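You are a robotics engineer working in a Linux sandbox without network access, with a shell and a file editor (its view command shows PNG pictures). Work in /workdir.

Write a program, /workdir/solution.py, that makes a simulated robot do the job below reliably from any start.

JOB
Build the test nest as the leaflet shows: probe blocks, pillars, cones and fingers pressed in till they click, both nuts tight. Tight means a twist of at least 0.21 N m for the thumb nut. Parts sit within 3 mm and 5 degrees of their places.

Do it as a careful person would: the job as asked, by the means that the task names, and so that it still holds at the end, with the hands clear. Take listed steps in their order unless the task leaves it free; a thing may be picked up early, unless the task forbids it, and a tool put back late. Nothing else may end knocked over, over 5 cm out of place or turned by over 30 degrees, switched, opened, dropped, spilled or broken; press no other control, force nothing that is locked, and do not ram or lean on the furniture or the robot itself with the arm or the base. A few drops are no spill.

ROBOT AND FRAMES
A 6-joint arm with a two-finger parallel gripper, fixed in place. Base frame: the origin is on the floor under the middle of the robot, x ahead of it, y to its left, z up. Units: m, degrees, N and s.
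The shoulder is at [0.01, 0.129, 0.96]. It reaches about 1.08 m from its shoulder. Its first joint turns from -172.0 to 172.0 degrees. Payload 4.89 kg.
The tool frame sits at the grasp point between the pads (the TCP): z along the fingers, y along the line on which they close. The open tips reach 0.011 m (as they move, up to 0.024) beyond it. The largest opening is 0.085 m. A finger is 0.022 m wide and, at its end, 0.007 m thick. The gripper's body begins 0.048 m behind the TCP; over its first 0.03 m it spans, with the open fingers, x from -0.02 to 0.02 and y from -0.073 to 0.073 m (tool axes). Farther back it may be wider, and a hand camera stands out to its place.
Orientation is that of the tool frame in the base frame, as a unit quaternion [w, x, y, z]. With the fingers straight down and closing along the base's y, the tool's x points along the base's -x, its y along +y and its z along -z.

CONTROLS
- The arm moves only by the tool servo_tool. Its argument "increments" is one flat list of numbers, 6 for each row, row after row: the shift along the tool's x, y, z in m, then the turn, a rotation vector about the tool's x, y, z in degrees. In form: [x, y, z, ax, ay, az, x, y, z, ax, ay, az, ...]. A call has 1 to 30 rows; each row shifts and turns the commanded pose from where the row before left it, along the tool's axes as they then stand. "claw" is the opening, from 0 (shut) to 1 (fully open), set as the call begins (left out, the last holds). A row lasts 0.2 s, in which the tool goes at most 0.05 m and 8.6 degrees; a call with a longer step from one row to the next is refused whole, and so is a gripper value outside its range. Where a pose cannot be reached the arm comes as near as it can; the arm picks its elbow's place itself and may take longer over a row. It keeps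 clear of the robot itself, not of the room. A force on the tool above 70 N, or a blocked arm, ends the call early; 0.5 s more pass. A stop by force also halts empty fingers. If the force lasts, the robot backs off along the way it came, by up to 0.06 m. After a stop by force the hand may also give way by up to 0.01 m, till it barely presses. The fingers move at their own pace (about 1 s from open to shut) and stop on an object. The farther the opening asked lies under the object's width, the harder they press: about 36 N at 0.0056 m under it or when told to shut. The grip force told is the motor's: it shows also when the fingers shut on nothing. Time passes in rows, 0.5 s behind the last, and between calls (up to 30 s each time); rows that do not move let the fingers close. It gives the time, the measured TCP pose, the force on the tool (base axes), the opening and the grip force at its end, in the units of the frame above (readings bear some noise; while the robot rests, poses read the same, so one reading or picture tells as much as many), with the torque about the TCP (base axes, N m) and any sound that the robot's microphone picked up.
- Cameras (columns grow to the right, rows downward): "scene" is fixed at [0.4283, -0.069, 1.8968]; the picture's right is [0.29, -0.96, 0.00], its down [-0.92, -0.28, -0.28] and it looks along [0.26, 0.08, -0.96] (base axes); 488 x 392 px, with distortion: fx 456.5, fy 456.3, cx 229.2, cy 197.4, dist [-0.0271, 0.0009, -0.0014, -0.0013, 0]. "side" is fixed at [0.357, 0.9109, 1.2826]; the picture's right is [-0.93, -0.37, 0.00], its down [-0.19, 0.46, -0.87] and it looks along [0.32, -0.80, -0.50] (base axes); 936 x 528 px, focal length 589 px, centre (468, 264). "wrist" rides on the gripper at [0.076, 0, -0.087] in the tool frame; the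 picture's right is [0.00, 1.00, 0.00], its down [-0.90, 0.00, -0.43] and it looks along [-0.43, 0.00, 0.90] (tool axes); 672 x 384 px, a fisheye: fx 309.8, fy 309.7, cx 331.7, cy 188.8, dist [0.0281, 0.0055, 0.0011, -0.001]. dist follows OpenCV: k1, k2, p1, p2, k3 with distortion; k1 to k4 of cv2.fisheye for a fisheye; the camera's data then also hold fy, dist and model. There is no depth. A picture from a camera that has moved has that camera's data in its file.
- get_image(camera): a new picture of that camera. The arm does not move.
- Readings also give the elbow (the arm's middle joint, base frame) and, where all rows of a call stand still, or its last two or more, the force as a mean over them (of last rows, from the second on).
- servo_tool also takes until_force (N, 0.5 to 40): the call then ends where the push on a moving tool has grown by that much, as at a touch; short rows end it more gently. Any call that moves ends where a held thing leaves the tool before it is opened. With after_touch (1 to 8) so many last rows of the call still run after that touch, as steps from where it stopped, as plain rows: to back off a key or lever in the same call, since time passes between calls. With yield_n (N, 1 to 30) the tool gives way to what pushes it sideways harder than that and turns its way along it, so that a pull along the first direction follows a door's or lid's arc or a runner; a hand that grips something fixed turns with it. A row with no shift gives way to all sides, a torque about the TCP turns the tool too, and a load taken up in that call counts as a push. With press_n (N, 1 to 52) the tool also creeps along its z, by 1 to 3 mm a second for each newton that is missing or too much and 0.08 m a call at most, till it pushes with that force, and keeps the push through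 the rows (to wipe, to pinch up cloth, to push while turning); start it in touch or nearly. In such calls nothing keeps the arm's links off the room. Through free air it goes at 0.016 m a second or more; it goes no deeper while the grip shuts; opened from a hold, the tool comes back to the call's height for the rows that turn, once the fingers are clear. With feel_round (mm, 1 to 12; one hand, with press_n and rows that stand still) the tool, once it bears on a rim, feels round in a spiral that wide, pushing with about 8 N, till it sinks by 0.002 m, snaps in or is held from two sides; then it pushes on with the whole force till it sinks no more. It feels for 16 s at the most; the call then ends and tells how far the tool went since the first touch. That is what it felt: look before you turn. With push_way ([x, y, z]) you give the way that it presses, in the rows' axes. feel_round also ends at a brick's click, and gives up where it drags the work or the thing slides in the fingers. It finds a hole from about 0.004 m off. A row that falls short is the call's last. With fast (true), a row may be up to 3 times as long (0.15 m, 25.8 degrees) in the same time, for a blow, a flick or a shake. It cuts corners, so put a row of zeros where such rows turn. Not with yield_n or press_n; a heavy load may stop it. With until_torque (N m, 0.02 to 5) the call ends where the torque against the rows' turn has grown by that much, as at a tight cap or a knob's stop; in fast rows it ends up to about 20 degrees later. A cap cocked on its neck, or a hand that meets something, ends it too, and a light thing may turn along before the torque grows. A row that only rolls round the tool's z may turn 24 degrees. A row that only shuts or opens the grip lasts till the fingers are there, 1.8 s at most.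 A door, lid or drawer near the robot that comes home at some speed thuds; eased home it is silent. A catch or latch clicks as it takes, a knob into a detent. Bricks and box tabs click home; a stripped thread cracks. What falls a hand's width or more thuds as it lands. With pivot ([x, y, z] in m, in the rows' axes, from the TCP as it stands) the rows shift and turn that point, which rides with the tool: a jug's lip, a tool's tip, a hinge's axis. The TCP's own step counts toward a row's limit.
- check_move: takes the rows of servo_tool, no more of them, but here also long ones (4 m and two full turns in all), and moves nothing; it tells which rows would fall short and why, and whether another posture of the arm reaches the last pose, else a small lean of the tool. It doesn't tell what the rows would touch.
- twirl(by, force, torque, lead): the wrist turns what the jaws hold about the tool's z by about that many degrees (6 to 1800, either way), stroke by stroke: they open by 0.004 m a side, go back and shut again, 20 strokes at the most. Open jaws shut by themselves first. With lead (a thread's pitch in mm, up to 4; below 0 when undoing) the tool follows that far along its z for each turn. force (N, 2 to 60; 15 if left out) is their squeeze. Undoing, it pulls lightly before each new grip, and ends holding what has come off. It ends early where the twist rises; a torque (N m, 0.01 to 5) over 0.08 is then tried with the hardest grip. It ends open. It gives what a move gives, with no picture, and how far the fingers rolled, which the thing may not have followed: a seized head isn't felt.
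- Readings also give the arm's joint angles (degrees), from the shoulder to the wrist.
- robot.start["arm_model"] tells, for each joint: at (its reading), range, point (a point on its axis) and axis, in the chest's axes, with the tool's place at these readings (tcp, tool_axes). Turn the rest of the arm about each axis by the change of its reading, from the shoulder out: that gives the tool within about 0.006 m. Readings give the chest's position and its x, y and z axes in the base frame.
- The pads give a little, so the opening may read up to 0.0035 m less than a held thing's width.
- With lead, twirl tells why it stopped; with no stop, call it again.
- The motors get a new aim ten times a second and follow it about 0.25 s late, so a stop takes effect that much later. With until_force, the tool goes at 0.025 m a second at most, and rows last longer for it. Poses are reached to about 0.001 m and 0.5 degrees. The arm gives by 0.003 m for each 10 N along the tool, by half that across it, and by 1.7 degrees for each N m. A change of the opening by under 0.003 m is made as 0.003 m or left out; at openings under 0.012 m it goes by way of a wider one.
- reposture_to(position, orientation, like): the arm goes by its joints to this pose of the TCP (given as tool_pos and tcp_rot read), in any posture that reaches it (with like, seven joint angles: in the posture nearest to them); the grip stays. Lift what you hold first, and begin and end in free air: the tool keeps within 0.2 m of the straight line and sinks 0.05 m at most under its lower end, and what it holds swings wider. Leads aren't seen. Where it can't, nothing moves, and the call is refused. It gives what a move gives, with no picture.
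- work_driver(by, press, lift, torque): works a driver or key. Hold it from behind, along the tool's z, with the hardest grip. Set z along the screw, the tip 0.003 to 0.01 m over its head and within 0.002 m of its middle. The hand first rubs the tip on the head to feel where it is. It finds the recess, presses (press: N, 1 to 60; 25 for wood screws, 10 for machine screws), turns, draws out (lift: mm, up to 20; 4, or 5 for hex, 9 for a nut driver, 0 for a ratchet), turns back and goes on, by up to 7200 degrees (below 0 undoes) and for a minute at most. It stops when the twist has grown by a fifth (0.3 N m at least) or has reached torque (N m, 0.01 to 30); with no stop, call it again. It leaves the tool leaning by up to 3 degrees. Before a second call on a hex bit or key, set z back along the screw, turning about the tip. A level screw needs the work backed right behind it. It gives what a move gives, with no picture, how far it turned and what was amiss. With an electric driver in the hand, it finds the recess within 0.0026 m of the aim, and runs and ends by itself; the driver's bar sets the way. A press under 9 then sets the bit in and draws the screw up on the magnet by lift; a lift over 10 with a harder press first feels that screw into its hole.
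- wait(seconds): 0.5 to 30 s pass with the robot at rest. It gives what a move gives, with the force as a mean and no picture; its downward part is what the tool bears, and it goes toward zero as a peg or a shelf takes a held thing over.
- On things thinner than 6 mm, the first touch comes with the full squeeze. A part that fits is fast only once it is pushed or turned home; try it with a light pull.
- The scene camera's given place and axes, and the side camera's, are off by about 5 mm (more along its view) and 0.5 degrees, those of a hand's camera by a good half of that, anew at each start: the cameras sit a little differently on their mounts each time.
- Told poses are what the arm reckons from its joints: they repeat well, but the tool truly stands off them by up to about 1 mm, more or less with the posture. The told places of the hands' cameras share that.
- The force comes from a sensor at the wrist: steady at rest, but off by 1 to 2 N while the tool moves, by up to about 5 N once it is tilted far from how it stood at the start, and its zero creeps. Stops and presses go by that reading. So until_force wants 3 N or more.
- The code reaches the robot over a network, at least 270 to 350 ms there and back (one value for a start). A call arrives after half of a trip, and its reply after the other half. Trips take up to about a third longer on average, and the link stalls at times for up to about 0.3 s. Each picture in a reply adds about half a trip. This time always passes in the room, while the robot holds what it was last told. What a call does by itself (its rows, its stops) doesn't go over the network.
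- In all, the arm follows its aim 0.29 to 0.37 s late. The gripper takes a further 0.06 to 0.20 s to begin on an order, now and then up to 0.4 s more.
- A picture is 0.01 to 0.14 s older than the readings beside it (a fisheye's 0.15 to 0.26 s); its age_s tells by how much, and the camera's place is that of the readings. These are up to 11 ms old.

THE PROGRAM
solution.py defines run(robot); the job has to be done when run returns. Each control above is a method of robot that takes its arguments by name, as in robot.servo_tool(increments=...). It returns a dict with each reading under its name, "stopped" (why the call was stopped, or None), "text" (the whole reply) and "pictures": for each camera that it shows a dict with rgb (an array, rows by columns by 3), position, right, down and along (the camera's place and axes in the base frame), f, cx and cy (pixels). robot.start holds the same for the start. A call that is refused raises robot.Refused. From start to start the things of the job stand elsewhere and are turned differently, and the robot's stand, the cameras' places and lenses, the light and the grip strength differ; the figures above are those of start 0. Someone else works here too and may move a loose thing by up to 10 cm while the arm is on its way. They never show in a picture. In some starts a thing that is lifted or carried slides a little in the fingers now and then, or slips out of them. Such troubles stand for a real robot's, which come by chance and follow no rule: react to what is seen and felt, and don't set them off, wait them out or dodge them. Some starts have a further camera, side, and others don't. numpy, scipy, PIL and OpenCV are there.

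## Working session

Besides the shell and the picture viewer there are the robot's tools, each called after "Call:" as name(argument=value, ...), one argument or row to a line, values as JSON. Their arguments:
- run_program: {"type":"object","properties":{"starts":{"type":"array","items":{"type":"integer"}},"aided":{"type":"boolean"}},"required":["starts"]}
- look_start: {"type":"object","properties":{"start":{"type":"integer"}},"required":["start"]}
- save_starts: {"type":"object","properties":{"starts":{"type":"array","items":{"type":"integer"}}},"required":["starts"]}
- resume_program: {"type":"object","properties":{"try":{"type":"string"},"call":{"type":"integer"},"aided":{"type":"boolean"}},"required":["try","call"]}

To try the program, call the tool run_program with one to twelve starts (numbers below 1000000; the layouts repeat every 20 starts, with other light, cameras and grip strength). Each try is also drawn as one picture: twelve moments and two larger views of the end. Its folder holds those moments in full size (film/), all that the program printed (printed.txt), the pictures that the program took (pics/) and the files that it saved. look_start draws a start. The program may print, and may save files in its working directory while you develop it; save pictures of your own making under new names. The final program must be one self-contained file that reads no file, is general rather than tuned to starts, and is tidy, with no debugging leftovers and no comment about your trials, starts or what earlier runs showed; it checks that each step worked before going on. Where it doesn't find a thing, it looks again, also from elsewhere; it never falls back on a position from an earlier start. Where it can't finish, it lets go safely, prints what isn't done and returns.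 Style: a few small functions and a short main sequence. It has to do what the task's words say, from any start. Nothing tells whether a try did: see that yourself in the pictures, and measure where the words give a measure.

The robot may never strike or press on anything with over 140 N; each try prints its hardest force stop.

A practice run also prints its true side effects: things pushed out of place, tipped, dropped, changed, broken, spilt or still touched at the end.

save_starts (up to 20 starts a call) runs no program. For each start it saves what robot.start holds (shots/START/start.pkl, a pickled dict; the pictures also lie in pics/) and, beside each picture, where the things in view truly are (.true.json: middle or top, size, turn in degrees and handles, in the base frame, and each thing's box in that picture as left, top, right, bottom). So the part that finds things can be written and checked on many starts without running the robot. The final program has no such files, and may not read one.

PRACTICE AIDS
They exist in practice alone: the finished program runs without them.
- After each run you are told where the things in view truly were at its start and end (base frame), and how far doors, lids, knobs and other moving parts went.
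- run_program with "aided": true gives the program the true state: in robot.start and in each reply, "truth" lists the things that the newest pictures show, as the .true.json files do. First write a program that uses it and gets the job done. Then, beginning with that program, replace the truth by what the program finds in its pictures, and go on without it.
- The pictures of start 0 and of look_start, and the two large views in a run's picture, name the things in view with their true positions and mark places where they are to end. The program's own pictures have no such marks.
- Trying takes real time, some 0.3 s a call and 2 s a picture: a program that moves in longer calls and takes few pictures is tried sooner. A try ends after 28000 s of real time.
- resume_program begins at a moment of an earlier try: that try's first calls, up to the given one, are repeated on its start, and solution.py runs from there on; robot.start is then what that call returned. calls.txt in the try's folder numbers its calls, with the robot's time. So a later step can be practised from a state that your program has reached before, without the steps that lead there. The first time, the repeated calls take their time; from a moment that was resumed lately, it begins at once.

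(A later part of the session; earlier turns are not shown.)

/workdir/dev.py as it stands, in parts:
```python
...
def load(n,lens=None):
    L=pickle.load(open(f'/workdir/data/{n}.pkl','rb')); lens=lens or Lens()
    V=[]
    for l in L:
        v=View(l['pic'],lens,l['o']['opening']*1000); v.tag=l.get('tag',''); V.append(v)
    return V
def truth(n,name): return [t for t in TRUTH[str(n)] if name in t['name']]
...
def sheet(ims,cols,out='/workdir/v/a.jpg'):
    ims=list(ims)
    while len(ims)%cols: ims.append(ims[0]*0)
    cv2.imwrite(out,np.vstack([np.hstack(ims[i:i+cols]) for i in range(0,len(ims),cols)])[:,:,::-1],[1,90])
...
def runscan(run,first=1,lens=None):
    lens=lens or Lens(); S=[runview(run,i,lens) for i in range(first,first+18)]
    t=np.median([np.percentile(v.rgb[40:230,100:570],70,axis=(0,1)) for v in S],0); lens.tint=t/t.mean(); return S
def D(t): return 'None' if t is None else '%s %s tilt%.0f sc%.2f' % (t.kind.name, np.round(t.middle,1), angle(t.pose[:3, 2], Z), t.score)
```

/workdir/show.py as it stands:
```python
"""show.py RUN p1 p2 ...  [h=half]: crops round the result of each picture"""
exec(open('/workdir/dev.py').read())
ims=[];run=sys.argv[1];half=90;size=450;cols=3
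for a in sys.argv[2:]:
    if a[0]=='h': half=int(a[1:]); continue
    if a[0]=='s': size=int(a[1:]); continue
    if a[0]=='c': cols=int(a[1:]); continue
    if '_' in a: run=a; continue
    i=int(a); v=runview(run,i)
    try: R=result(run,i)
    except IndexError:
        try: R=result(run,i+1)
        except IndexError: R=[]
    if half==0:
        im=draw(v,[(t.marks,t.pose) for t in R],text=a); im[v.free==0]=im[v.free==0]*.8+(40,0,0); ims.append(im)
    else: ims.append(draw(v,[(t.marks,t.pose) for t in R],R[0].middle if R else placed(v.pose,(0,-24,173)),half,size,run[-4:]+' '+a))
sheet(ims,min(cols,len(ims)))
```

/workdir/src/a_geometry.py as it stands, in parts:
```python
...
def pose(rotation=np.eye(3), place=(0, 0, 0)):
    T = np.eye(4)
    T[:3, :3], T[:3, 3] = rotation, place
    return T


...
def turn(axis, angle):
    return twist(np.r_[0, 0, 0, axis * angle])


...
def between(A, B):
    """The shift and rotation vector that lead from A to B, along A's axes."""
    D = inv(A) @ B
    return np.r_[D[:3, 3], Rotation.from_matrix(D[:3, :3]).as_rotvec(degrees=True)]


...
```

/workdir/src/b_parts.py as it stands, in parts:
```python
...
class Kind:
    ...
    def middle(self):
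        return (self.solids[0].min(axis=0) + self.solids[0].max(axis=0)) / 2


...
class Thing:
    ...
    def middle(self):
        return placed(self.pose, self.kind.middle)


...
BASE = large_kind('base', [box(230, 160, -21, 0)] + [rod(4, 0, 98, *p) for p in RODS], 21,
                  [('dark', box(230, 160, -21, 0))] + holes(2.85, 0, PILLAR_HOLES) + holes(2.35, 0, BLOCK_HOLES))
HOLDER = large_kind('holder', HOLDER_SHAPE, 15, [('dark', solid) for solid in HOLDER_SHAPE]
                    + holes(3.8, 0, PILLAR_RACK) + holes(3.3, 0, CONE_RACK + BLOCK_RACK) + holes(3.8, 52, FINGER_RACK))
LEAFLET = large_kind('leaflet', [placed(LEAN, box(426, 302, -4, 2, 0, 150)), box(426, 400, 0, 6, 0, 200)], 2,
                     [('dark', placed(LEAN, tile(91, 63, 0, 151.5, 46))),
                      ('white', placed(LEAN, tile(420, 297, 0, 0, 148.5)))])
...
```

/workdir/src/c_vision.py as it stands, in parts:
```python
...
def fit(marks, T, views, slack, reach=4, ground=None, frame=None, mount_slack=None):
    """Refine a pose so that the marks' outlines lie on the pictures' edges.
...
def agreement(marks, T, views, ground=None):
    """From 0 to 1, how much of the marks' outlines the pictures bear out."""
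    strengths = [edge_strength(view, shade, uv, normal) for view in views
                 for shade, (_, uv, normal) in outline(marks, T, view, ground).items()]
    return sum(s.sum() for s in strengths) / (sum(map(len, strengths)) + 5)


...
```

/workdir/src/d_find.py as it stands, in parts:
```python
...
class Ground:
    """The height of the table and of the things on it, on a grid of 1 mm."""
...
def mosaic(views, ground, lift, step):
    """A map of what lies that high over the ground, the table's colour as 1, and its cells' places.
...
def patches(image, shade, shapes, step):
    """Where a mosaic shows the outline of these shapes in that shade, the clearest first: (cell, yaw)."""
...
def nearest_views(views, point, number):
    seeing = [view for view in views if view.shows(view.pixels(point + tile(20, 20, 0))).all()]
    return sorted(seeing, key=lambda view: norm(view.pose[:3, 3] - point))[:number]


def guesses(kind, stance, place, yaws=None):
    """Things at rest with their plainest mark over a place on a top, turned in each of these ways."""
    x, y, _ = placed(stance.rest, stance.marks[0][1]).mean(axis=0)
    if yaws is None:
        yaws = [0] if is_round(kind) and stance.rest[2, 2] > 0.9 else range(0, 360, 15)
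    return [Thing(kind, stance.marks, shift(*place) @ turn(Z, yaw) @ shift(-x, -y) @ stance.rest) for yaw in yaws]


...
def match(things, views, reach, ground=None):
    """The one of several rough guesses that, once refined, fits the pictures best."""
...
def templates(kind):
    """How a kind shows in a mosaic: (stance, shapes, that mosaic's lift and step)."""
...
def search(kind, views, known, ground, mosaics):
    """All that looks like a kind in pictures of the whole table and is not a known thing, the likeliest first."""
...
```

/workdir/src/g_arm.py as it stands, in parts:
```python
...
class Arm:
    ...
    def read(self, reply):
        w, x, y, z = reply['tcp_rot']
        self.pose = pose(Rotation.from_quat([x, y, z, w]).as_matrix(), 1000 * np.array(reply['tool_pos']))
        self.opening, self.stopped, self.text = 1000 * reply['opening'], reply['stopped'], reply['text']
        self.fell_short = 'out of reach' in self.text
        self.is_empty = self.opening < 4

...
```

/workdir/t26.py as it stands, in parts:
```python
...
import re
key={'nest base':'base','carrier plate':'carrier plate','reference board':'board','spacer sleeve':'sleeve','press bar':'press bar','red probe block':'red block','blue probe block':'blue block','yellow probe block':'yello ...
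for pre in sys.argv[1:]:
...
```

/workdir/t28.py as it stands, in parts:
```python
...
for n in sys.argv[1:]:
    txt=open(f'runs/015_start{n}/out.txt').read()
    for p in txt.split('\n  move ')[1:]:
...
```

```bash
cd /workdir; export OMP_NUM_THREADS=1 OPENBLAS_NUM_THREADS=1; cat > t35.py <<'EOF'
exec(open('dev.py').read())
for r in sys.argv[1:]:
    S=runscan(r); M={}; known=[]
    for kind in (HOLDER,BASE,LEAFLET):
        stance,shapes,setting=next(templates(kind)); M.setdefault(setting,mosaic(S,Ground([]),*setting)); image,places=M[setting]
        neutral = cv2.blur(np.float32(np.ptp(image, axis=2) < 0.15), (int(240 / setting[1]),) * 2)
        print(r,kind.name,[(places[c][:2].tolist(),round(y),round(float(neutral[c]),2)) for c,y in patches(image,stance.marks[0][0],shapes,setting[1])[:4]])
        F=search(kind,S,known,Ground([]),M); print('   ',[D(t) for t in F[:3]]); known+=F[:1]
EOF
python t35.py 015_start24 015_start27 015_start39
```

```text
015_start24 holder [([610.0, 210.0], 90, 0.99), ([553.0, 720.0], 90, 0.07), ([757.0, 720.0], 90, 0.07), ([586.0, -81.0], 0, 0.88)]
    ['holder [602.3 209.5 747.5] tilt0 sc0.49', 'holder [969.2 670.2 747.6] tilt0 sc0.14', 'holder [591.  -91.2 747.5] tilt0 sc0.13']
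015_start24 base [([664.0, 207.0], 90, 0.98), ([541.0, 753.0], 0, 0.05), ([586.0, 240.0], 0, 1.0), ([535.0, 717.0], 90, 0.08)]
    ['base [ 560.3 -338.5  750.5] tilt0 sc0.20', 'base [ 713.1 -370.3  750.5] tilt0 sc0.18', 'base [979.  640.2 750.5] tilt0 sc0.17']
015_start24 leaflet [([859.0, -198.0], 93, 0.92), ([742.0, 213.0], 86, 0.97), ([739.0, 192.0], 72, 0.97), ([913.0, -693.0], 0, 1.0)]
    ['leaflet [906.7 -44.7 871.4] tilt0 sc0.90', 'leaflet [ 730.  -300.2  871.4] tilt0 sc0.38']
015_start27 holder [([607.0, 255.0], 90, 0.99), ([514.0, -297.0], 0, 0.48), ([613.0, -9.0], 90, 0.88), ([613.0, -30.0], 90, 0.88)]
    ['holder [601.7 258.8 747.5] tilt0 sc0.23', 'holder [ 685.2 -338.3  747.5] tilt0 sc0.14', 'holder [609.2 -10.3 747.5] tilt0 sc0.09']
015_start27 base [([661.0, 258.0], 90, 0.99), ([544.0, -291.0], 90, 0.52), ([556.0, 258.0], 90, 1.0), ([586.0, 291.0], 3, 1.0)]
    ['base [651.3 -14.7 750.5] tilt0 sc0.19', 'base [ 687.1 -347.7  750.5] tilt0 sc0.16', 'base [ 541.8 -295.2  750.5] tilt0 sc0.16']
015_start27 leaflet [([841.0, -144.0], 79, 0.93), ([736.0, 267.0], 101, 0.98), ([691.0, -273.0], 86, 0.84), ([691.0, -291.0], 86, 0.84)]
    ['leaflet [926.1  -7.9 871.4] tilt0 sc0.42', 'leaflet [ 746.4 -125.3  871.4] tilt0 sc0.29', 'leaflet [790.1 408.1 871.4] tilt0 sc0.20']
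015_start39 holder [([550.0, 210.0], 90, 1.0), ([502.0, 720.0], 90, 0.08), ([622.0, -87.0], 3, 0.97), ([436.0, 720.0], 90, 0.29)]
    ['holder [549.4 208.  747.5] tilt0 sc0.32', 'holder [ 719.6 -360.5  747.5] tilt0 sc0.12', 'holder [681.5 -88.5 747.5] tilt0 sc0.11']
015_start39 base [([490.0, 753.0], 0, 0.07), ([484.0, 717.0], 90, 0.12), ([454.0, 717.0], 90, 0.23), ([601.0, 213.0], 93, 1.0)]
    ['base [633.8 -89.7 750.5] tilt0 sc0.28', 'base [ 434.2 -360.7  750.5] tilt0 sc0.18', 'base [ 672.  -244.5  750.5] tilt0 sc0.14']
015_start39 leaflet [([436.0, -54.0], 86, 0.98), ([436.0, -93.0], 93, 0.98), ([658.0, 279.0], 86, 0.98), ([598.0, -696.0], 0, 1.0)]
    ['leaflet [1164.9  135.2  871.6] tilt0 sc0.26', 'leaflet [485.8 117.5 871.4] tilt0 sc0.23', 'leaflet [ 722.5 -296.9  871.4] tilt0 sc0.22']
```

```bash
cd /workdir; export OMP_NUM_THREADS=1 OPENBLAS_NUM_THREADS=1; python lg.py 015_start31 6 6 | cut -c1-190 | head -24; python show.py 015_start31 72 73 77 015_start27 57 58 015_start39 57 58 60 h60 s400 c4
```

```text
== 015_start31
STEP 6 pillar c298 t672 real1410 cpu69
 inspect p73 pillar [611.8 133.1 747. ] tilt90 yaw-53 sc0.77 -> pillar [611.3 134.4 746.7] tilt90 yaw-53 sc0.74
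 truth support pillar [-3.8 1.7 0.3] tilt 90 size [0.014, 0.014, 0.034]
 move pillar set_down goal [ 39.2 -63.8 7. ] up0.0 w14 worth0.14 short0.0 spread1 pick tilt50 cam0.8 slant50 at [598.9 150.7 763.9]
 - c306 t693 n11 {until_force: 5} p[597.9 151.4 767.6] F[-1.0, -1.2, -0.7] o18.7 r 11: TOUCH 
Trying again: the fingers stopped 5 mm short of the pillar.
 inspect p75 pillar [611.3 134.4 746.7] tilt90 yaw-53 sc0.74 -> pillar [610.4 133.6 741.8] tilt90 yaw-53 sc0.80
 truth support pillar [-2.9 2.4 5.2] tilt 90 size [0.014, 0.014, 0.034]
 inspect p77 cone [604. 162.9 745.8] tilt90 yaw-98 sc0.90 -> cone [604.2 162.8 745.8] tilt90 yaw-98 sc0.86
 truth guide cone [-0.9 1. 0.2] tilt 90 size [0.012, 0.012, 0.026]
 move cone set_down goal [ 41.3 -65. 6. ] up0.0 w12 worth-0.20 short0.0 spread1 pick tilt50 cam0.8 slant50 at [603. 153.5 765.6]
 - c323 t730 n11 {until_force: 5} p[603.5 153.8 772.8] F[-0.5, -1.0, 2.1] o16.9 r 11: TOUCH 
Trying again: the fingers stopped 8 mm short of the cone.
 inspect p79 pillar [610.6 133. 742.7] tilt90 yaw-54 sc0.77 -> pillar [611.3 134.3 746.8] tilt90 yaw-53 sc0.76
 truth support pillar [-3.8 1.7 0.2] tilt 90 size [0.014, 0.014, 0.034]
 move pillar set_down goal [ 39.2 -63.8 7. ] up0.0 w14 worth-0.22 short0.0 spread1 pick tilt50 cam0.8 slant50 at [600.4 148.8 767.2]
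 - c335 t757 n11 {until_force: 5} p[600. 148.8 772.1] F[0.5, -0.5, -0.3] o18.7 r 11: TOUCH 
Trying again: the fingers stopped 6 mm short of the pillar.
 inspect p81 pillar [611.3 134.3 746.8] tilt90 yaw-53 sc0.76 -> pillar [610.9 134.3 746.7] tilt90 yaw-54 sc0.78
 truth support pillar [-3.4 1.6 0.3] tilt 90 size [0.014, 0.014, 0.034]
 survey p99 mount [ 1.1 1.1 1.5 -0.1 0.1 0.1]
 holder [755.9 209. 747.5] tilt0 yaw-90 sc0.80
 base [805.9 -71.2 750.5] tilt0 yaw-90 sc0.64
```

View /workdir/v/a.jpg

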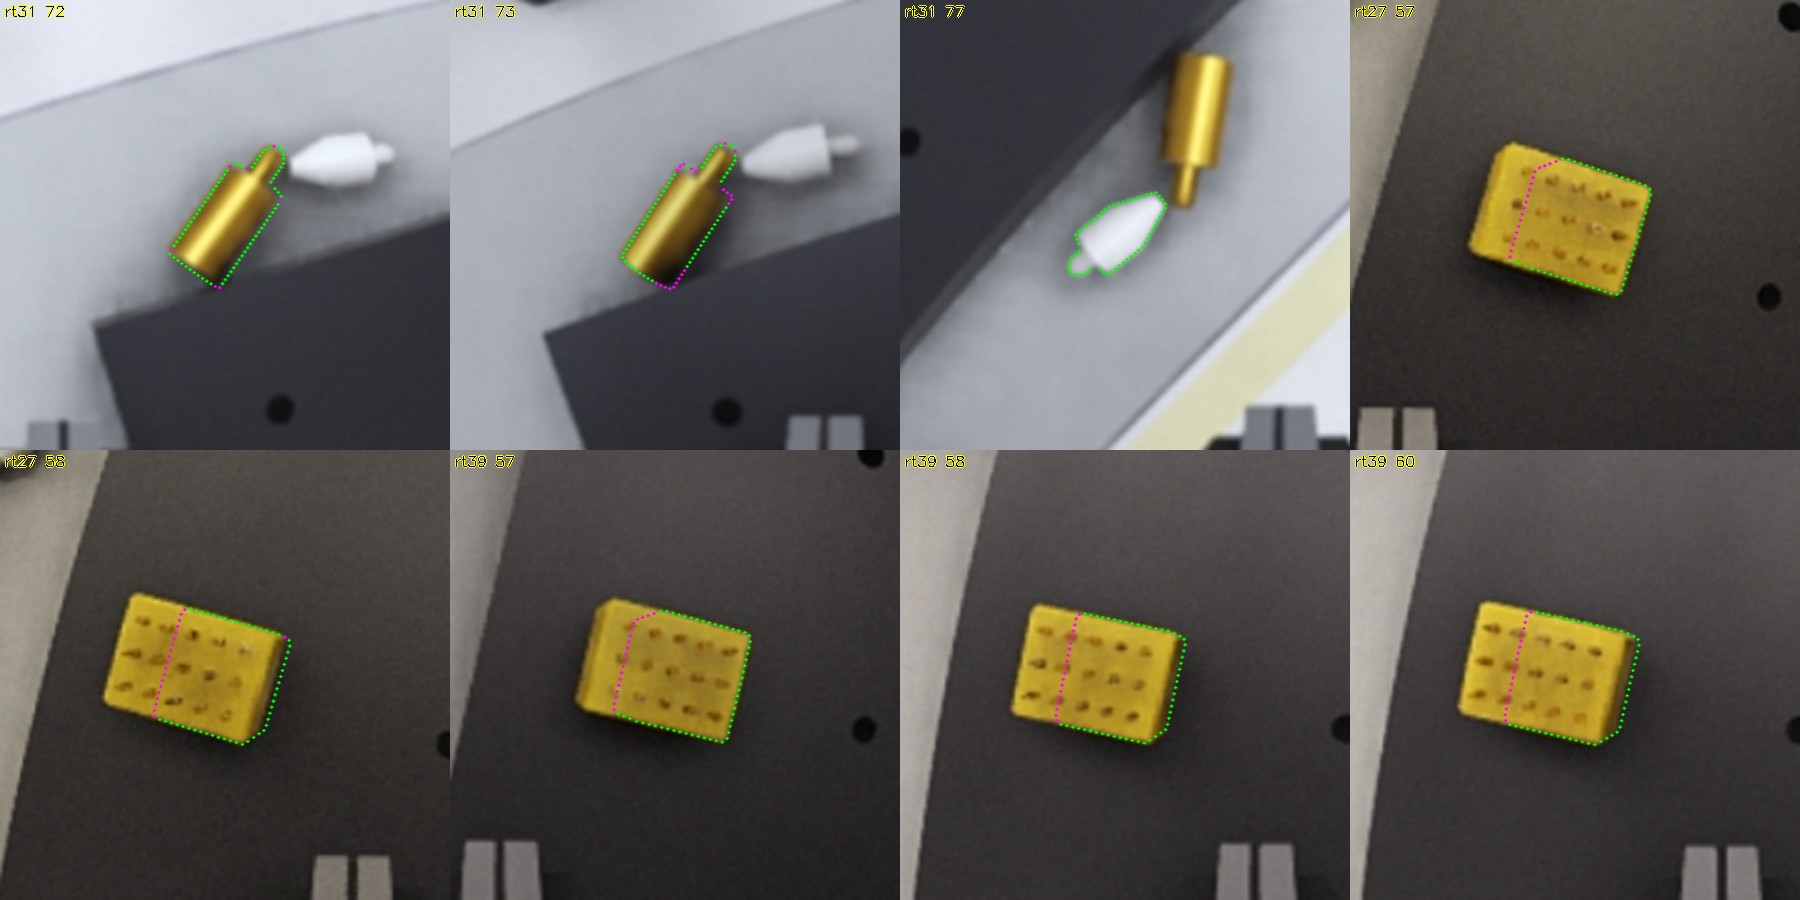

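```bash
cd /workdir; python lg.py 015_start57 7 7 | cut -c1-230 | head -20; for r in 20 23 27 33 38 39 42 45; do python lg.py 015_start$r 7 7 | sed -n '/aim/,/inspect/p' | grep -vE "inspect|truth" | cut -c1-170; done
```

```text
== 015_start57
STEP 7 carrier plate c435 t1013 real1957 cpu105
 inspect p100 carrier plate [ 651.1 -260. 758.5] tilt0 yaw-88 sc0.69 -> carrier plate [ 650.9 -260.2 758.6] tilt0 yaw-88 sc0.73
 truth carrier plate [-0.9 0.2 1.5] tilt 0 size [0.22, 0.146, 0.03]
 move carrier plate lower_on goal [ 0. -0. 25.] up1.0 w37 worth1.00 short4.5 spread5 pick tilt0 cam0.0 slant0 at [ 596.6 -262.4 778.3]
 - c443 t1030 n11 {until_force: 5} p[ 596.6 -262.3 779.5] F[-0.7, -0.8, 0.8] o43.9 r 11: TOUCH 
 - c445 t1033 n3 {claw: 0.0} p[ 596.3 -262.4 780.7] F[-3.3, -0.1, 1.2] o36.8 
 aim p101 held [-0.6 0.5 1.2 -0. 0.1 -0. ] sc0.34>0.63 T [725.5 8.5 812.3]
 truth carrier plate [-0.2 0.2 1.5] tilt 0 size [0.22, 0.146, 0.03]
 - c450 t1043 n25 {until_force: 5} p[724.6 7.4 867.2] F[0.0, -0.7, -3.3] o36.8 r 10: TOUCH 
 - c451 t1049 n2 {press_n: 10, feel_round: 4} p[721.4 9.2 851.3] F[-0.4, -0.6, -1.2] o36.8 r 2: SANK | went: [-0.0028, 0.0014, -0.0154] | r 2: SANK
 - c452 t1050 n12 {until_force: 5} p[721.6 9.2 851.8] F[0.7, -0.2, -1.1] o36.8 r 3: TOUCH 
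 - c453 t1060 n2 {press_n: 10, feel_round: 4} p[721.5 7. 844.3] F[2.0, -0.1, -0.2] o37.3 r 2: SANK | went: [-0.0004, -0.0023, -0.0077] | r 2: SANK
 - c454 t1061 n10 {until_force: 5} p[721.6 7. 845. ] F[-0.2, -0.5, -0.7] o37.3 r 3: TOUCH 
 - c455 t1083 n2 {press_n: 10, feel_round: 4} p[709.5 8.9 816.3] F[-13.9, -0.9, 8.7] o16.1 | went: [-0.0121, 0.002, 0.002]
 - c456 t1084 n1 {until_force: 5} p[712.7 9.5 818.4] F[-0.5, -0.7, 0.3] o0.0 r 1: the held thing left the tool 
 inspect p103 carrier plate [768.2 7.6 769. ] tilt4 yaw-92 sc0.73 -> carrier plate [778.6 5.5 788.4] tilt0 yaw-91 sc0.65
 truth carrier plate [-1.6 0.5 1.6] tilt 0 size [0.22, 0.146, 0.03]
Trying again: the carrier plate has slipped out.
 inspect p105 carrier plate [778.6 5.5 788.4] tilt0 yaw-91 sc0.65 -> carrier plate [778.6 5.5 788.2] tilt0 yaw-91 sc0.66
 aim p110 held [ 2.2 0.1 -4.5 0. -1.1 0. ] sc0.24>0.43 T [822.1 54.7 814.7]
 - c485 t1152 n25 {until_force: 5} p[822.5 53.9 819.4] F[-0.1, 1.8, -2.7] o37.3 r 25: TOUCH 
 aim p99 held [ 0.8 0.1 0.2 -0. -0.4 -0. ] sc0.53>0.68 T [689.9 84.9 810.1]
 - c437 t1005 n25 {until_force: 5} p[690.2 84.9 865. ] F[0.3, 0.6, -1.5] o37.1 r 10: TOUCH 
 - c438 t1011 n2 {press_n: 10, feel_round: 4} p[689.6 85.7 816.1] F[0.4, 0.9, -1.0] o36.7 r 2: SANK | went: [-0.0005, 0.0006, -0.0485] | r 2: SANK
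 - c439 t1013 n1 {until_force: 5} p[689.5 85.5 815.8] F[0.2, 0.6, -1.0] o36.7 r 1: TOUCH 
 aim p103 held [ 0.3 -0.3 -0.5 -0. 0. -0. ] sc0.47>0.63 T [599.6 -20.9 811.2]
 - c408 t968 n25 {until_force: 5} p[600.1 -21.1 866.9] F[-0.6, 0.1, -2.1] o37.0 r 10: TOUCH 
 - c409 t978 n2 {press_n: 10, feel_round: 4} p[600.6 -21.1 816.2] F[0.4, 0.0, -1.5] o37.0 r 2: SANK | went: [0.0004, 0.0, -0.0503] | r 2: SANK
 - c410 t979 n1 {until_force: 5} p[601.1 -20.4 815.9] F[-1.8, 2.6, 0.0] o37.0
 aim p96 held [ 0.6 -0.2 0.5 0. 0.1 -0. ] sc0.49>0.62 T [643.6 -82.9 809.9]
 - c416 t967 n25 {until_force: 5} p[643.9 -82.9 815.4] F[-1.3, 0.1, 0.8] o37.2
 aim p77 held [ 0.9 0.5 0.7 -0. -0. 0. ] sc0.29>0.66 T [563.2 73.5 812. ]
 - c334 t803 n25 {until_force: 5} p[562.8 72.8 883.1] F[-0.9, 0.4, -4.2] o36.9 r 4: TOUCH 
 - c335 t811 n2 {press_n: 10, feel_round: 4} p[561.7 72.7 815.7] F[0.2, 0.3, -2.4] o36.9 r 2: SANK | went: [-0.001, -0.0005, -0.0509] | r 2: SANK
 - c336 t812 n1 {until_force: 5} p[561.9 72.7 816.1] F[1.2, -0.3, -1.5] o36.9
 aim p173 held [-0.4 -0.3 -0.5 -0. -0.6 0. ] sc0.29>0.58 T [583.8 -94.1 810.1]
 - c631 t1439 n25 {until_force: 5} p[584.1 -93.7 864.8] F[-0.1, -0.3, -3.5] o36.7 r 10: TOUCH 
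 - c632 t1445 n2 {press_n: 10, feel_round: 4} p[584.5 -94.4 815.4] F[-0.7, -0.4, -1.2] o36.7 r 2: SANK | went: [0.0006, -0.0002, -0.0474] | r 2: SANK
 - c633 t1447 n1 {until_force: 5} p[584.6 -94.3 815.5] F[-0.7, 0.0, -2.8] o36.7 r 1: TOUCH 
 aim p86 held [-1.3 -0.2 0.9 -0. -0.2 -0. ] sc0.46>0.66 T [776.7 20.7 809.5]
 - c382 t910 n25 {until_force: 5} p[775.9 20.7 879.9] F[-0.9, -0.1, -4.1] o36.7 r 5: TOUCH 
 - c383 t917 n2 {press_n: 10, feel_round: 4} p[775.5 21.4 815.6] F[-0.9, -1.0, -1.2] o36.7 r 2: SANK | went: [-0.0004, 0.0005, -0.0483] | r 2: SANK
 - c384 t919 n1 {until_force: 5} p[775.5 21.2 815.8] F[-0.3, -0.2, -1.8] o36.7 r 1: TOUCH 
 aim p109 held [-0.8 0.2 0.5 0. -0.3 0. ] sc0.53>0.67 T [663.6 22.8 812.2]
 - c423 t976 n25 {until_force: 5} p[663.2 22.4 864.6] F[-0.7, -0.1, -4.5] o37.1 r 11: TOUCH 
 - c424 t984 n2 {press_n: 10, feel_round: 4} p[660.9 22.1 846.3] F[-0.4, 0.2, -0.8] o37.1 r 2: SANK | went: [-0.0025, -0.0002, -0.013] | r 2: SANK
 - c425 t985 n11 {until_force: 5} p[661. 22.2 846.8] F[-1.2, 0.5, -0.7] o37.1 r 3: TOUCH 
 - c426 t995 n2 {press_n: 10, feel_round: 4} p[660.9 22.2 842.6] F[2.3, 1.0, -0.7] o37.1 r 2: SANK | went: [-0.0001, -0.0002, -0.0044] | r 2: SANK
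 - c427 t996 n9 {until_force: 5} p[660.9 22.1 843.3] F[0.5, 0.6, -1.0] o36.8 r 3: TOUCH 
 - c428 t1007 n2 {press_n: 10, feel_round: 4} p[660.8 22.8 813.1] F[1.0, 0.9, -1.6] o36.8 r 2: SANK | went: [-0.0003, 0.0009, -0.0031] | r 2: SANK
 - c429 t1008 n1 {until_force: 5} p[662.4 22.5 815.8] F[3.4, 0.6, -2.3] o36.8 r 1: TOUCH 
```

```bash
cd /workdir; export OMP_NUM_THREADS=1 OPENBLAS_NUM_THREADS=1; cat runs/015_start57/printed.txt | tail -5 | cut -c1-300; grep -nE "survey|^    carrier|inspect.*carrier|left the tool|pop" runs/015_start38/out.txt | cut -c1-170 | head -20; python lg.py 015_start38 10 10 | sed -n '/inspect p187/,/inspect p196/p' | cut -c1-200 | head -30
```

```text
step 7 end
29:  survey p26 mount [-2.  -1.1  1.8 -0.1  0.  -0.1] 
33:    carrier plate [ 489.2 -210.3  758.3] tilt0 yaw-86 sc0.67 
362:  inspect p76 carrier plate [ 489.2 -210.3  758.3] tilt0 yaw-86 sc0.67 -> carrier plate [ 489.4 -210.2  758.7] tilt0 yaw-86 sc0.78
383:  inspect p79 carrier plate [617.1  77.8 790. ] tilt0 yaw-85 sc1.00 -> carrier plate [617.2  77.1 788.6] tilt0 yaw-85 sc0.65
467:  inspect p96 carrier plate [617.1  77.8 790. ] tilt0 yaw-85 sc1.00 -> carrier plate [617.1  77.1 788.6] tilt0 yaw-85 sc0.65
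551:  inspect p113 carrier plate [617.1  77.8 790. ] tilt0 yaw-85 sc1.00 -> carrier plate [616.9  77.2 788.5] tilt0 yaw-85 sc0.71
632:  survey p147 mount [-2.  -1.1  1.8 -0.1  0.  -0.1] 
643:    carrier plate [617.1  77.8 790. ] tilt0 yaw-85 sc1.00 
753:  survey p185 mount [-2.  -1.1  1.8 -0.1  0.  -0.1] 
764:    carrier plate [617.1  77.8 790. ] tilt0 yaw-85 sc1.00 
793:   - c719 t1658 n4  p[583.5  25.8 887.2] F[-0.1, 0.8, 0.7] M[-0.06, -0.02, -0.01] o0.0 stopped in row 4: the held thing left the tool; the commanded pose is now the m
794:Trying again: the arm was stopped on its way: stopped in row 4: the held thing left the tool; the commanded pose is now the measured one.
815:  inspect p194 carrier plate [617.1  77.8 790. ] tilt0 yaw-85 sc1.00 -> None
831:   - c756 t1737 n2  p[638.2 191.8 865.8] F[0.1, 0.4, -0.5] M[-0.1, 0.01, -0.01] o12.1  heard: pop
940:  inspect p218 carrier plate [617.1  77.8 790. ] tilt0 yaw-85 sc1.00 -> None
1106:  survey p266 mount [-2.  -1.1  1.8 -0.1  0.  -0.1] 
1117:    carrier plate [617.1  77.8 790. ] tilt0 yaw-85 sc1.00 
 inspect p187 cone [438.3 51.3 742.6] tilt90 yaw-76 sc0.54 -> cone [616.1 -24.8 815.2] tilt90 yaw161 sc0.58
 truth guide cone [ 53.9 149.4 -15.2] tilt 0 size [0.012, 0.012, 0.026]
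 move cone set_down goal [ 0. -60. 6.] up0.0 w27 worth0.67 short0.0 spread5 pick tilt0 cam0.0 slant0 at [619.3 -25.8 833. ]
 - c713 t1647 n3 {claw: 0.0} p[621.9 -27.1 833.6] F[7.2, -2.7, 0.5] o8.1 
Trying again: the fingers shut to 8.1 mm on the cone.
 - c716 t1653 n3 {claw: 0.0} p[621. -27.3 878.3] F[6.9, -5.1, 0.4] o7.7 
 - c719 t1658 n4 p[583.5 25.8 887.2] F[-0.1, 0.8, 0.7] o0.0 r 4: the held thing left the tool | r 4: the held thing left the tool
Trying again: the arm was stopped on its way: r 4: the held thing left the tool.
 inspect p190 cone [616.1 -24.8 815.2] tilt90 yaw161 sc0.58 -> cone [440.4 43.8 746. ] tilt90 yaw-79 sc0.54
 truth guide cone [225.6 116.1 54. ] tilt 0 size [0.012, 0.012, 0.026]
 move cone set_down goal [ -8.7 -65. 6. ] up0.0 w12 worth0.53 short0.0 spread1 pick tilt0 cam-0.0 slant0 at [439.4 48.7 764.3]
 - c727 t1676 n11 {until_force: 5} p[440. 48.9 768.1] F[0.9, -1.0, 1.7] o16.7 r 11: TOUCH 
Trying again: the fingers stopped 5 mm short of the cone.
 inspect p192 holder [553.7 353.2 747.5] tilt0 yaw-87 sc0.84 -> holder [553.9 353.3 747.5] tilt0 yaw-87 sc0.80
 inspect p194 carrier plate [617.1 77.8 790. ] tilt0 yaw-85 sc1.00 -> None
 inspect p196 cone [440.4 43.8 746. ] tilt90 yaw-79 sc0.54 -> None
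```

```bash
cd /workdir; cat > t36.py <<'EOF'
import re,glob,sys,numpy as np
n=0
for f in sorted(glob.glob(f'runs/{sys.argv[1]}*/out.txt')):
    for p in open(f).read().split('\n  move ')[1:]:
        head=p.split('\n')[0]
        for a in re.finditer(r'aim p(\d+) held \[(.*?)\] sc(\S+) T.*\n  truth .*?\[(.*?)\] tilt (\d+)',p):
            d=np.array(a.group(2).split(),float); e=np.array(a.group(4).split(),float); n+=1; t=int(a.group(5))
            if np.linalg.norm(e)>25: continue
            if np.linalg.norm(d[:3])>3 or np.linalg.norm(e)>3.2 or 3<t<87: print(f[14:16],'p'+a.group(1),head[:4],re.search(r'(\w+) goal.*(up\S+).*(slant\d+)',head).groups(),'fit',d,a.group(3),'truth',e,t)
print(n)
EOF
python t36.py 015 | tr -d "'" | sed 's/  */ /g'
```

```text
20 p35 red (press_in, up1.0, slant0) fit [ 0. 0.3 -3.3 -0.1 0. 0. ] 0.02>0.67 truth [ 0.2 -0.6 -3.3] 1
20 p69 pill (set_down, up0.0, slant0) fit [-0.4 0.5 -0. -0. -0. -0. ] 0.69>0.68 truth [ 1. -1.9 0.8] 85
20 p75 pill (set_down, up0.0, slant40) fit [ 0. -0.9 -0.3 -0. -0. -0. ] 0.46>0.64 truth [-2.2 -5.4 1.4] 90
20 p78 pill (set_down, up0.0, slant0) fit [ 0.6 5.5 -2.4 0.2 -0. -0. ] 0.06>0.75 truth [ 3.3 -2.9 6.8] 90
20 p95 pill (set_down, up0.0, slant0) fit [ 0.1 -0.4 0. 0. 0. 0. ] 0.67>0.55 truth [ 3.2 -0.9 -2. ] 91
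20 p110 carr (lower_on, up1.0, slant0) fit [ 2.2 0.1 -4.5 0. -1.1 0. ] 0.24>0.43 truth [-0.4 0.8 -4.3] 3
23 p29 red (set_down, up-0.0, slant10) fit [ 0. -2.9 2.3 0.1 0. -0. ] 0.72>0.78 truth [ 1. -2. 1.9] 108
23 p77 pill (set_down, up0.0, slant40) fit [-0.6 -0.1 0.7 0. -0.3 -0. ] 0.69>0.73 truth [-2. -6.5 -0.1] 90
23 p90 pill (set_down, up0.0, slant15) fit [-0.7 -0.9 -0. -0. 0. 0. ] 0.73>0.72 truth [1.4 3. 0.3] 90
23 p134 boar (lower_on, up1.0, slant0) fit [ 0.5 2.4 -3.5 0.8 0. 0. ] 0.42>0.46 truth [ 0.1 -0.8 -0.4] 2
27 p123 cone (set_down, up1.0, slant70) fit [ 0. 2.4 -0.1 -0. 0. 0. ] 0.11>0.13 truth [-0.7 0.9 -1.6] 4
27 p138 cone (set_down, up1.0, slant70) fit [-0. 0.4 0. 0. 0. 0. ] 0.08>0.09 truth [-0.3 1.2 -0.9] 4
30 p29 red (set_down, up1.0, slant40) fit [-0. -0.3 -0.9 -0. 0. 0. ] 0.41>0.43 truth [-0.4 3.6 -2.9] 19
31 p47 blue (press_in, up1.0, slant0) fit [ 0. 0.2 -4.2 -0.1 -0. -0. ] 0.05>0.62 truth [-1.1 0.4 -3.8] 0
33 p59 pill (set_down, up-0.0, slant40) fit [-0.7 -0. 1.6 0. 1. 0. ] 0.52>0.80 truth [-7.5 3.2 0.9] 90
33 p65 pill (set_down, up-0.0, slant40) fit [-0. 1.2 -0.2 0.2 -0. 0. ] 0.36>0.58 truth [-2.5 -6.2 1.3] 90
33 p75 pill (press_in, up1.0, slant0) fit [ 0. -0.2 -3.4 -0.3 0. 0. ] 0.07>0.76 truth [-1.1 -0.3 0. ] 0
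33 p78 pill (set_down, up0.0, slant1) fit [-1.1 0.7 0.2 -0. -0. -0. ] 0.41>0.74 truth [ 1.4 -1.3 3.9] 89
39 p47 red (set_down, up1.0, slant40) fit [-0. -0.8 -2.8 -0. 0. -0. ] 0.00>0.45 truth [ 0.5 2.1 -3.8] 20
39 p95 yell (set_down, up1.0, slant40) fit [ 0. 0. -0.2 -0. 0. 0. ] 0.41>0.40 truth [ 0.4 -5.6 5.1] 90
39 p108 yell (set_down, up1.0, slant40) fit [ 0.2 0. -0.7 -0. 0. 0. ] 0.37>0.38 truth [-0.2 -6.4 4.9] 90
39 p143 pill (set_down, up0.0, slant0) fit [ 0.2 -0.7 0. 0. -0. -0. ] 0.77>0.75 truth [ 3.5 -1.5 0.6] 90
39 p181 cone (press_in, up1.0, slant0) fit [-1.4 0.4 -4. -0. -0. 0. ] 0.02>0.18 truth [ 0.8 -1.7 0.2] 2
39 p214 cone (press_in, up1.0, slant0) fit [-1. 0.6 -3.2 -0. -0. 0. ] 0.13>0.21 truth [ 0.1 -0.8 -0. ] 1
39 p217 boar (lower_on, up1.0, slant0) fit [ 0.4 2.2 -3.3 1.3 -0. 0. ] 0.45>0.47 truth [ 1.8 -1.8 -0.6] 1
42 p77 pill (set_down, up-0.0, slant40) fit [-1.5 -0.1 -0.6 0. 0. -0. ] 0.27>0.47 truth [-2.7 5.8 1.5] 90
42 p102 cone (set_down, up1.0, slant70) fit [-0.2 4.8 0.3 0.1 0. 0. ] 0.08>0.37 truth [-0.4 0.1 0.5] 1
42 p322 boar (lower_on, up1.0, slant0) fit [-0.1 3.3 -0.6 -0.5 0. 0. ] 0.35>0.51 truth [-1.4 -1.7 0.4] 2
45 p53 pill (set_down, up0.0, slant0) fit [-0.3 0.2 0. -0. -0. 0. ] 0.47>0.65 truth [ 1.3 3. -0.3] 90
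45 p62 pill (set_down, up0.0, slant0) fit [-1.3 1.7 0. 0. -0. 0. ] 0.29>0.74 truth [ 3.4 -0.5 -0.3] 90
57 p64 pill (set_down, up0.0, slant40) fit [ 0.1 0. 1.5 0. 0.8 -0. ] 0.72>0.75 truth [-2.4 6.3 0.8] 90
57 p70 pill (set_down, up-0.0, slant40) fit [-1. -0. -2.4 -0. 0. 0. ] 0.02>0.19 truth [-5.7 2. 0.9] 90
348
```

```bash
cd /workdir; export OMP_NUM_THREADS=1 OPENBLAS_NUM_THREADS=1; grep -h -A1 "inspect p28 " runs/015_start{30,23}/out.txt | cut -c1-150; grep -h -A1 "inspect p46 " runs/015_start39/out.txt | cut -c1-150; python show.py 015_start30 27 28 015_start39 45 46 015_start23 27 28 h55 s330 c6; python - <<'EOF'
import json
T=json.load(open('/workdir/data/truth.json'))
for n in T: print(n,[(t['name'][:9],t['tilt']) for t in T[n] if t['tilt'] not in (0,90,89,91,1)])
EOF
```

```text
  inspect p28 red block [405.4 354.8 751.3] tilt101 yaw-158 sc1.00 -> red block [404.2 354.  749.9] tilt90 yaw-160 sc0.81
  truth red probe block [1.9 2.3 3.1] tilt 109 size [0.02, 0.032, 0.041]
--
  inspect p28 red block [850.7 250.3 750.6] tilt11 yaw70 sc1.04 -> red block [850.6 250.  750.3] tilt90 yaw-18 sc0.81
  truth red probe block [-1.7  2.1  2.7] tilt 108 size [0.02, 0.032, 0.041]
  inspect p46 red block [405.4 260.7 751.1] tilt105 yaw164 sc0.77 -> red block [403.6 261.8 750. ] tilt90 yaw163 sc0.77
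  truth red probe block [ 3.5 -0.8  3. ] tilt 110 size [0.02, 0.032, 0.041]
0 [('carrier p', 5)]
1 []
2 []
3 [('red probe', 108)]
4 [('red probe', 112)]
5 [('press bar', 5)]
6 []
7 [('red probe', 111), ('yellow pr', 105)]
8 []
9 [('press bar', 6)]
10 [('red probe', 109)]
11 []
12 [('yellow pr', 106)]
13 [('press bar', 28)]
14 [('reference', 6)]
15 [('carrier p', 7)]
16 []
17 []
18 []
19 [('red probe', 110)]
```

View /workdir/v/a.jpg

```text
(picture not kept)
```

```bash
cd /workdir; export OMP_NUM_THREADS=1 OPENBLAS_NUM_THREADS=1; cp -r src /tmp/src_bak2; cat > t35.py <<'EOF'
exec(open('dev.py').read())
import re
for r,first in [('015_start24',1),('015_start24',19),('015_start24',37),('015_start27',1),('015_start39',1),('015_start31',1)]:
    S=runscan(r,first); n=int(r[9:])%20; c=1000*np.array(truth(n,'nest base')[0]['centre']); kind=BASE
    stance,shapes,setting=next(templates(kind)); image,places=mosaic(S,Ground([]),*setting)
    P=patches(image,'dark',shapes,3); d=[norm(places[p][:2]-c[:2]) for p,y in P]; i=int(np.argmin(d)); cell,yaw=P[i]
    near=nearest_views(S,places[cell],5)
    out=[D(match(guesses(kind,stance,places[cell]-(0,0,24),(yaw,yaw+180)),near[:k],6)) for k in (1,2,5)]
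    print(r,first,'rank',i,'d%.0f'%d[i],round(yaw),truth(n,'nest base')[0]['yaw'],c[:2],out)
    if r=='015_start24' and first==1: sheet([v.rgb for v in near[:2]],2)
EOF
python t35.py
```

```text
015_start24 1 rank 32 d15 90 -88.0 [621. -77.] ['base [617.6 -76.7 751.3] tilt0 sc0.75', 'base [628.  -77.4 750.5] tilt0 sc0.13', 'base [627.9 -75.7 750.5] tilt0 sc0.13']
015_start24 19 rank 3 d6 93 -88.0 [621. -77.] ['base [625.4 -75.1 750.5] tilt0 sc0.10', 'base [617.9 -75.4 750.5] tilt0 sc0.78', 'base [625.9 -75.  750.5] tilt0 sc0.15']
015_start24 37 rank 18 d16 90 -88.0 [621. -77.] ['base [617.5 -76.4 751.3] tilt0 sc0.81', 'base [617.6 -76.2 750.5] tilt0 sc0.58', 'base [627.6 -75.6 750.5] tilt0 sc0.13']
015_start27 1 rank 7 d11 87 -90.0 [655. -20.] ['base [652.6 -21.7 752.2] tilt1 sc0.83', 'base [651.7 -20.9 750.5] tilt0 sc0.35', 'base [651.3 -14.7 750.5] tilt0 sc0.19']
015_start39 1 rank 11 d15 93 -87.0 [639. -91.] ['base [633.9 -90.1 752. ] tilt0 sc0.88', 'base [633.8 -89.7 750.5] tilt0 sc0.51', 'base [633.8 -89.7 750.5] tilt0 sc0.28']
015_start31 1 rank 7 d12 96 -90.0 [805. -70.] ['base [805.4 -68.7 751.2] tilt0 sc0.81', 'base [805.4 -68.5 750.5] tilt0 sc0.51', 'base [805.5 -68.5 750.5] tilt0 sc0.53']
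```

View /workdir/v/a.jpg

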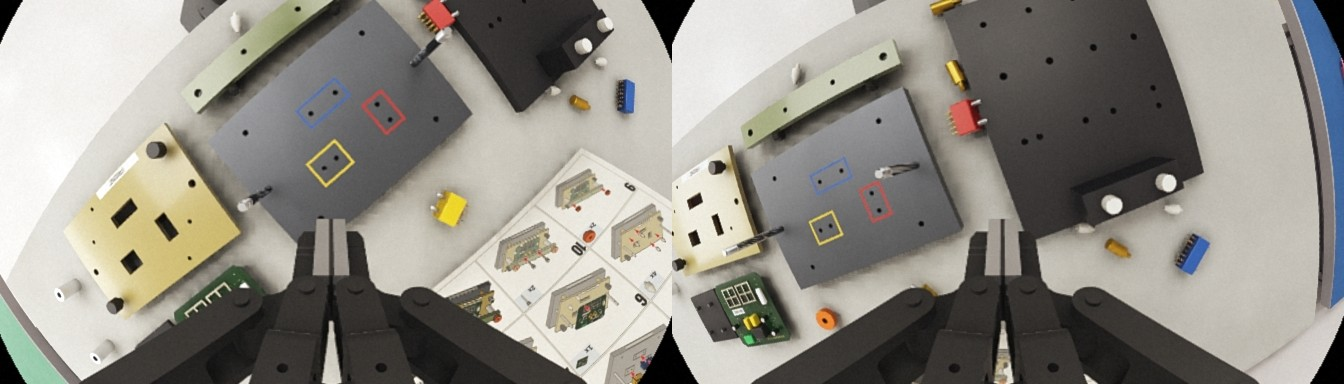

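```bash
cd /workdir; export OMP_NUM_THREADS=1 OPENBLAS_NUM_THREADS=1; cat > t35.py <<'EOF'
exec(open('dev.py').read())
import re
L=[('015_start24',1),('015_start24',19),('015_start24',37),('015_start39',19),('015_start27',19)]+[(f'015_start{n}',1) for n in (27,39,31,20,23,30,33,38,42,45,57)]
for r,first in L[int(sys.argv[1])::2]:
    S=runscan(r,first); lens=S[0].lens; n=int(r[9:])%20; c=1000*np.array(truth(n,'nest base')[0]['centre'])
    H=search(HOLDER,S,[],Ground([]),{})[0]; near=nearest_views(S,H.middle,6)
    H=match([H,replace(H,pose=H.pose@turn(Z,180))],near[:1],6); s0=H.score; T=H.pose
    for marks,reach in ((H.marks[:1],8),(H.marks,5),(H.marks,3)):
        T=fit(marks,T,near,(5,5,0,0,0,2),reach,mount_slack=(2,2,2,.4,.4,.4))
    try: ref=between(np.eye(4),pickle.load(open(f'runs/{r}/state0.pkl','rb'))[0]['mount'])
    except FileNotFoundError: ref=np.zeros(6)
    H.pose=T; M={}; B=search(BASE,S,[H],Ground([]),M); F=search(LEAFLET,S,[H,B[0]],Ground([]),M)
    print(r,first,'H %.2f>%.2f'%(s0,agreement(H.marks,T,near)),'mount err',(between(np.eye(4),lens.mount)-ref).round(1),'base off%.0f'%norm(B[0].middle[:2]-c[:2]),[round(float(b.score),2) for b in B[:2]],'leaf',[round(float(b.score),2) for b in F[:2]],F[0].middle[:2].round())
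EOF
(python t35.py 0 > o1.txt & python t35.py 1 > o2.txt; wait); cat o1.txt o2.txt
```

```text
015_start24 1 H 0.15>0.26 mount err [-0.2  2.   1.6  0.2  0.3  0.2] base off269 [0.19, 0.17] leaf [0.92, 0.38] [908. -47.]
015_start24 37 H 0.91>0.87 mount err [0.3 1.2 0.3 0.  0.3 0.3] base off2 [0.78] leaf [0.86, 0.26] [908. -47.]
015_start27 19 H 0.77>0.81 mount err [ 1.   3.2 -2.2  0.4 -0.1 -0.2] base off2 [0.61, 0.18] leaf [0.71, 0.28] [929. -10.]
015_start39 1 H 0.78>0.83 mount err [ 0.7  1.2 -0.8  0.2 -0.1  0. ] base off1 [0.84] leaf [0.28, 0.23] [1146.   99.]
015_start20 1 H 0.75>0.81 mount err [ 1.   1.7 -3.6  0.2 -0.3  0. ] base off3 [0.57, 0.2] leaf [0.62, 0.31] [996.  70.]
015_start30 1 H 0.81>0.81 mount err [ 0.6 -1.3  0.8 -0.2 -0.  -0.3] base off1 [0.8, 0.19] leaf [0.91, 0.18] [858. 217.]
015_start38 1 H 0.82>0.85 mount err [-0.2  1.2 -1.5  0.1  0.  -0.2] base off1 [0.86, 0.12] leaf [0.76, 0.14] [871.  65.]
015_start45 1 H 0.80>0.81 mount err [ 1.3  2.  -2.3  0.3 -0.2  0.3] base off3 [0.61, 0.18] leaf [0.86, 0.32] [975. 123.]
015_start24 19 H 0.78>0.86 mount err [0.3 1.1 0.6 0.  0.3 0.2] base off8 [0.17, 0.14] leaf [0.92, 0.07] [908. -47.]
015_start39 19 H 0.93>0.87 mount err [ 1.1  0.7 -1.5  0.1 -0.2  0. ] base off1 [0.89] leaf [0.81, 0.33] [863. -95.]
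015_start27 1 H 0.84>0.84 mount err [ 1.7  1.5 -2.   0.2 -0.2 -0.3] base off2 [0.61, 0.22] leaf [0.72, 0.28] [931. -11.]
015_start31 1 H 0.86>0.80 mount err [ 1.3 -1.  -1.3 -0.1 -0.2  0.1] base off2 [0.59, 0.17] leaf [0.81, 0.21] [1061.  -94.]
015_start23 1 H 0.83>0.87 mount err [-0.2  0.1  0.2  0.1  0.1 -0.1] base off1 [0.82] leaf [0.94, 0.24] [1030.   60.]
015_start33 1 H 0.76>0.79 mount err [ 0.1  2.4 -2.1  0.3 -0.  -0.2] base off1 [0.71] leaf [0.74, 0.23] [ 974. -126.]
015_start42 1 H 0.82>0.83 mount err [ 1.4  1.8 -0.5  0.3 -0.3  0.1] base off2 [0.81] leaf [0.93, 0.28] [992. -20.]
015_start57 1 H 0.84>0.84 mount err [ 1.9  0.7 -1.6  0.2 -0.4  0.1] base off2 [0.72] leaf [0.84, 0.36] [1081.   18.]
```

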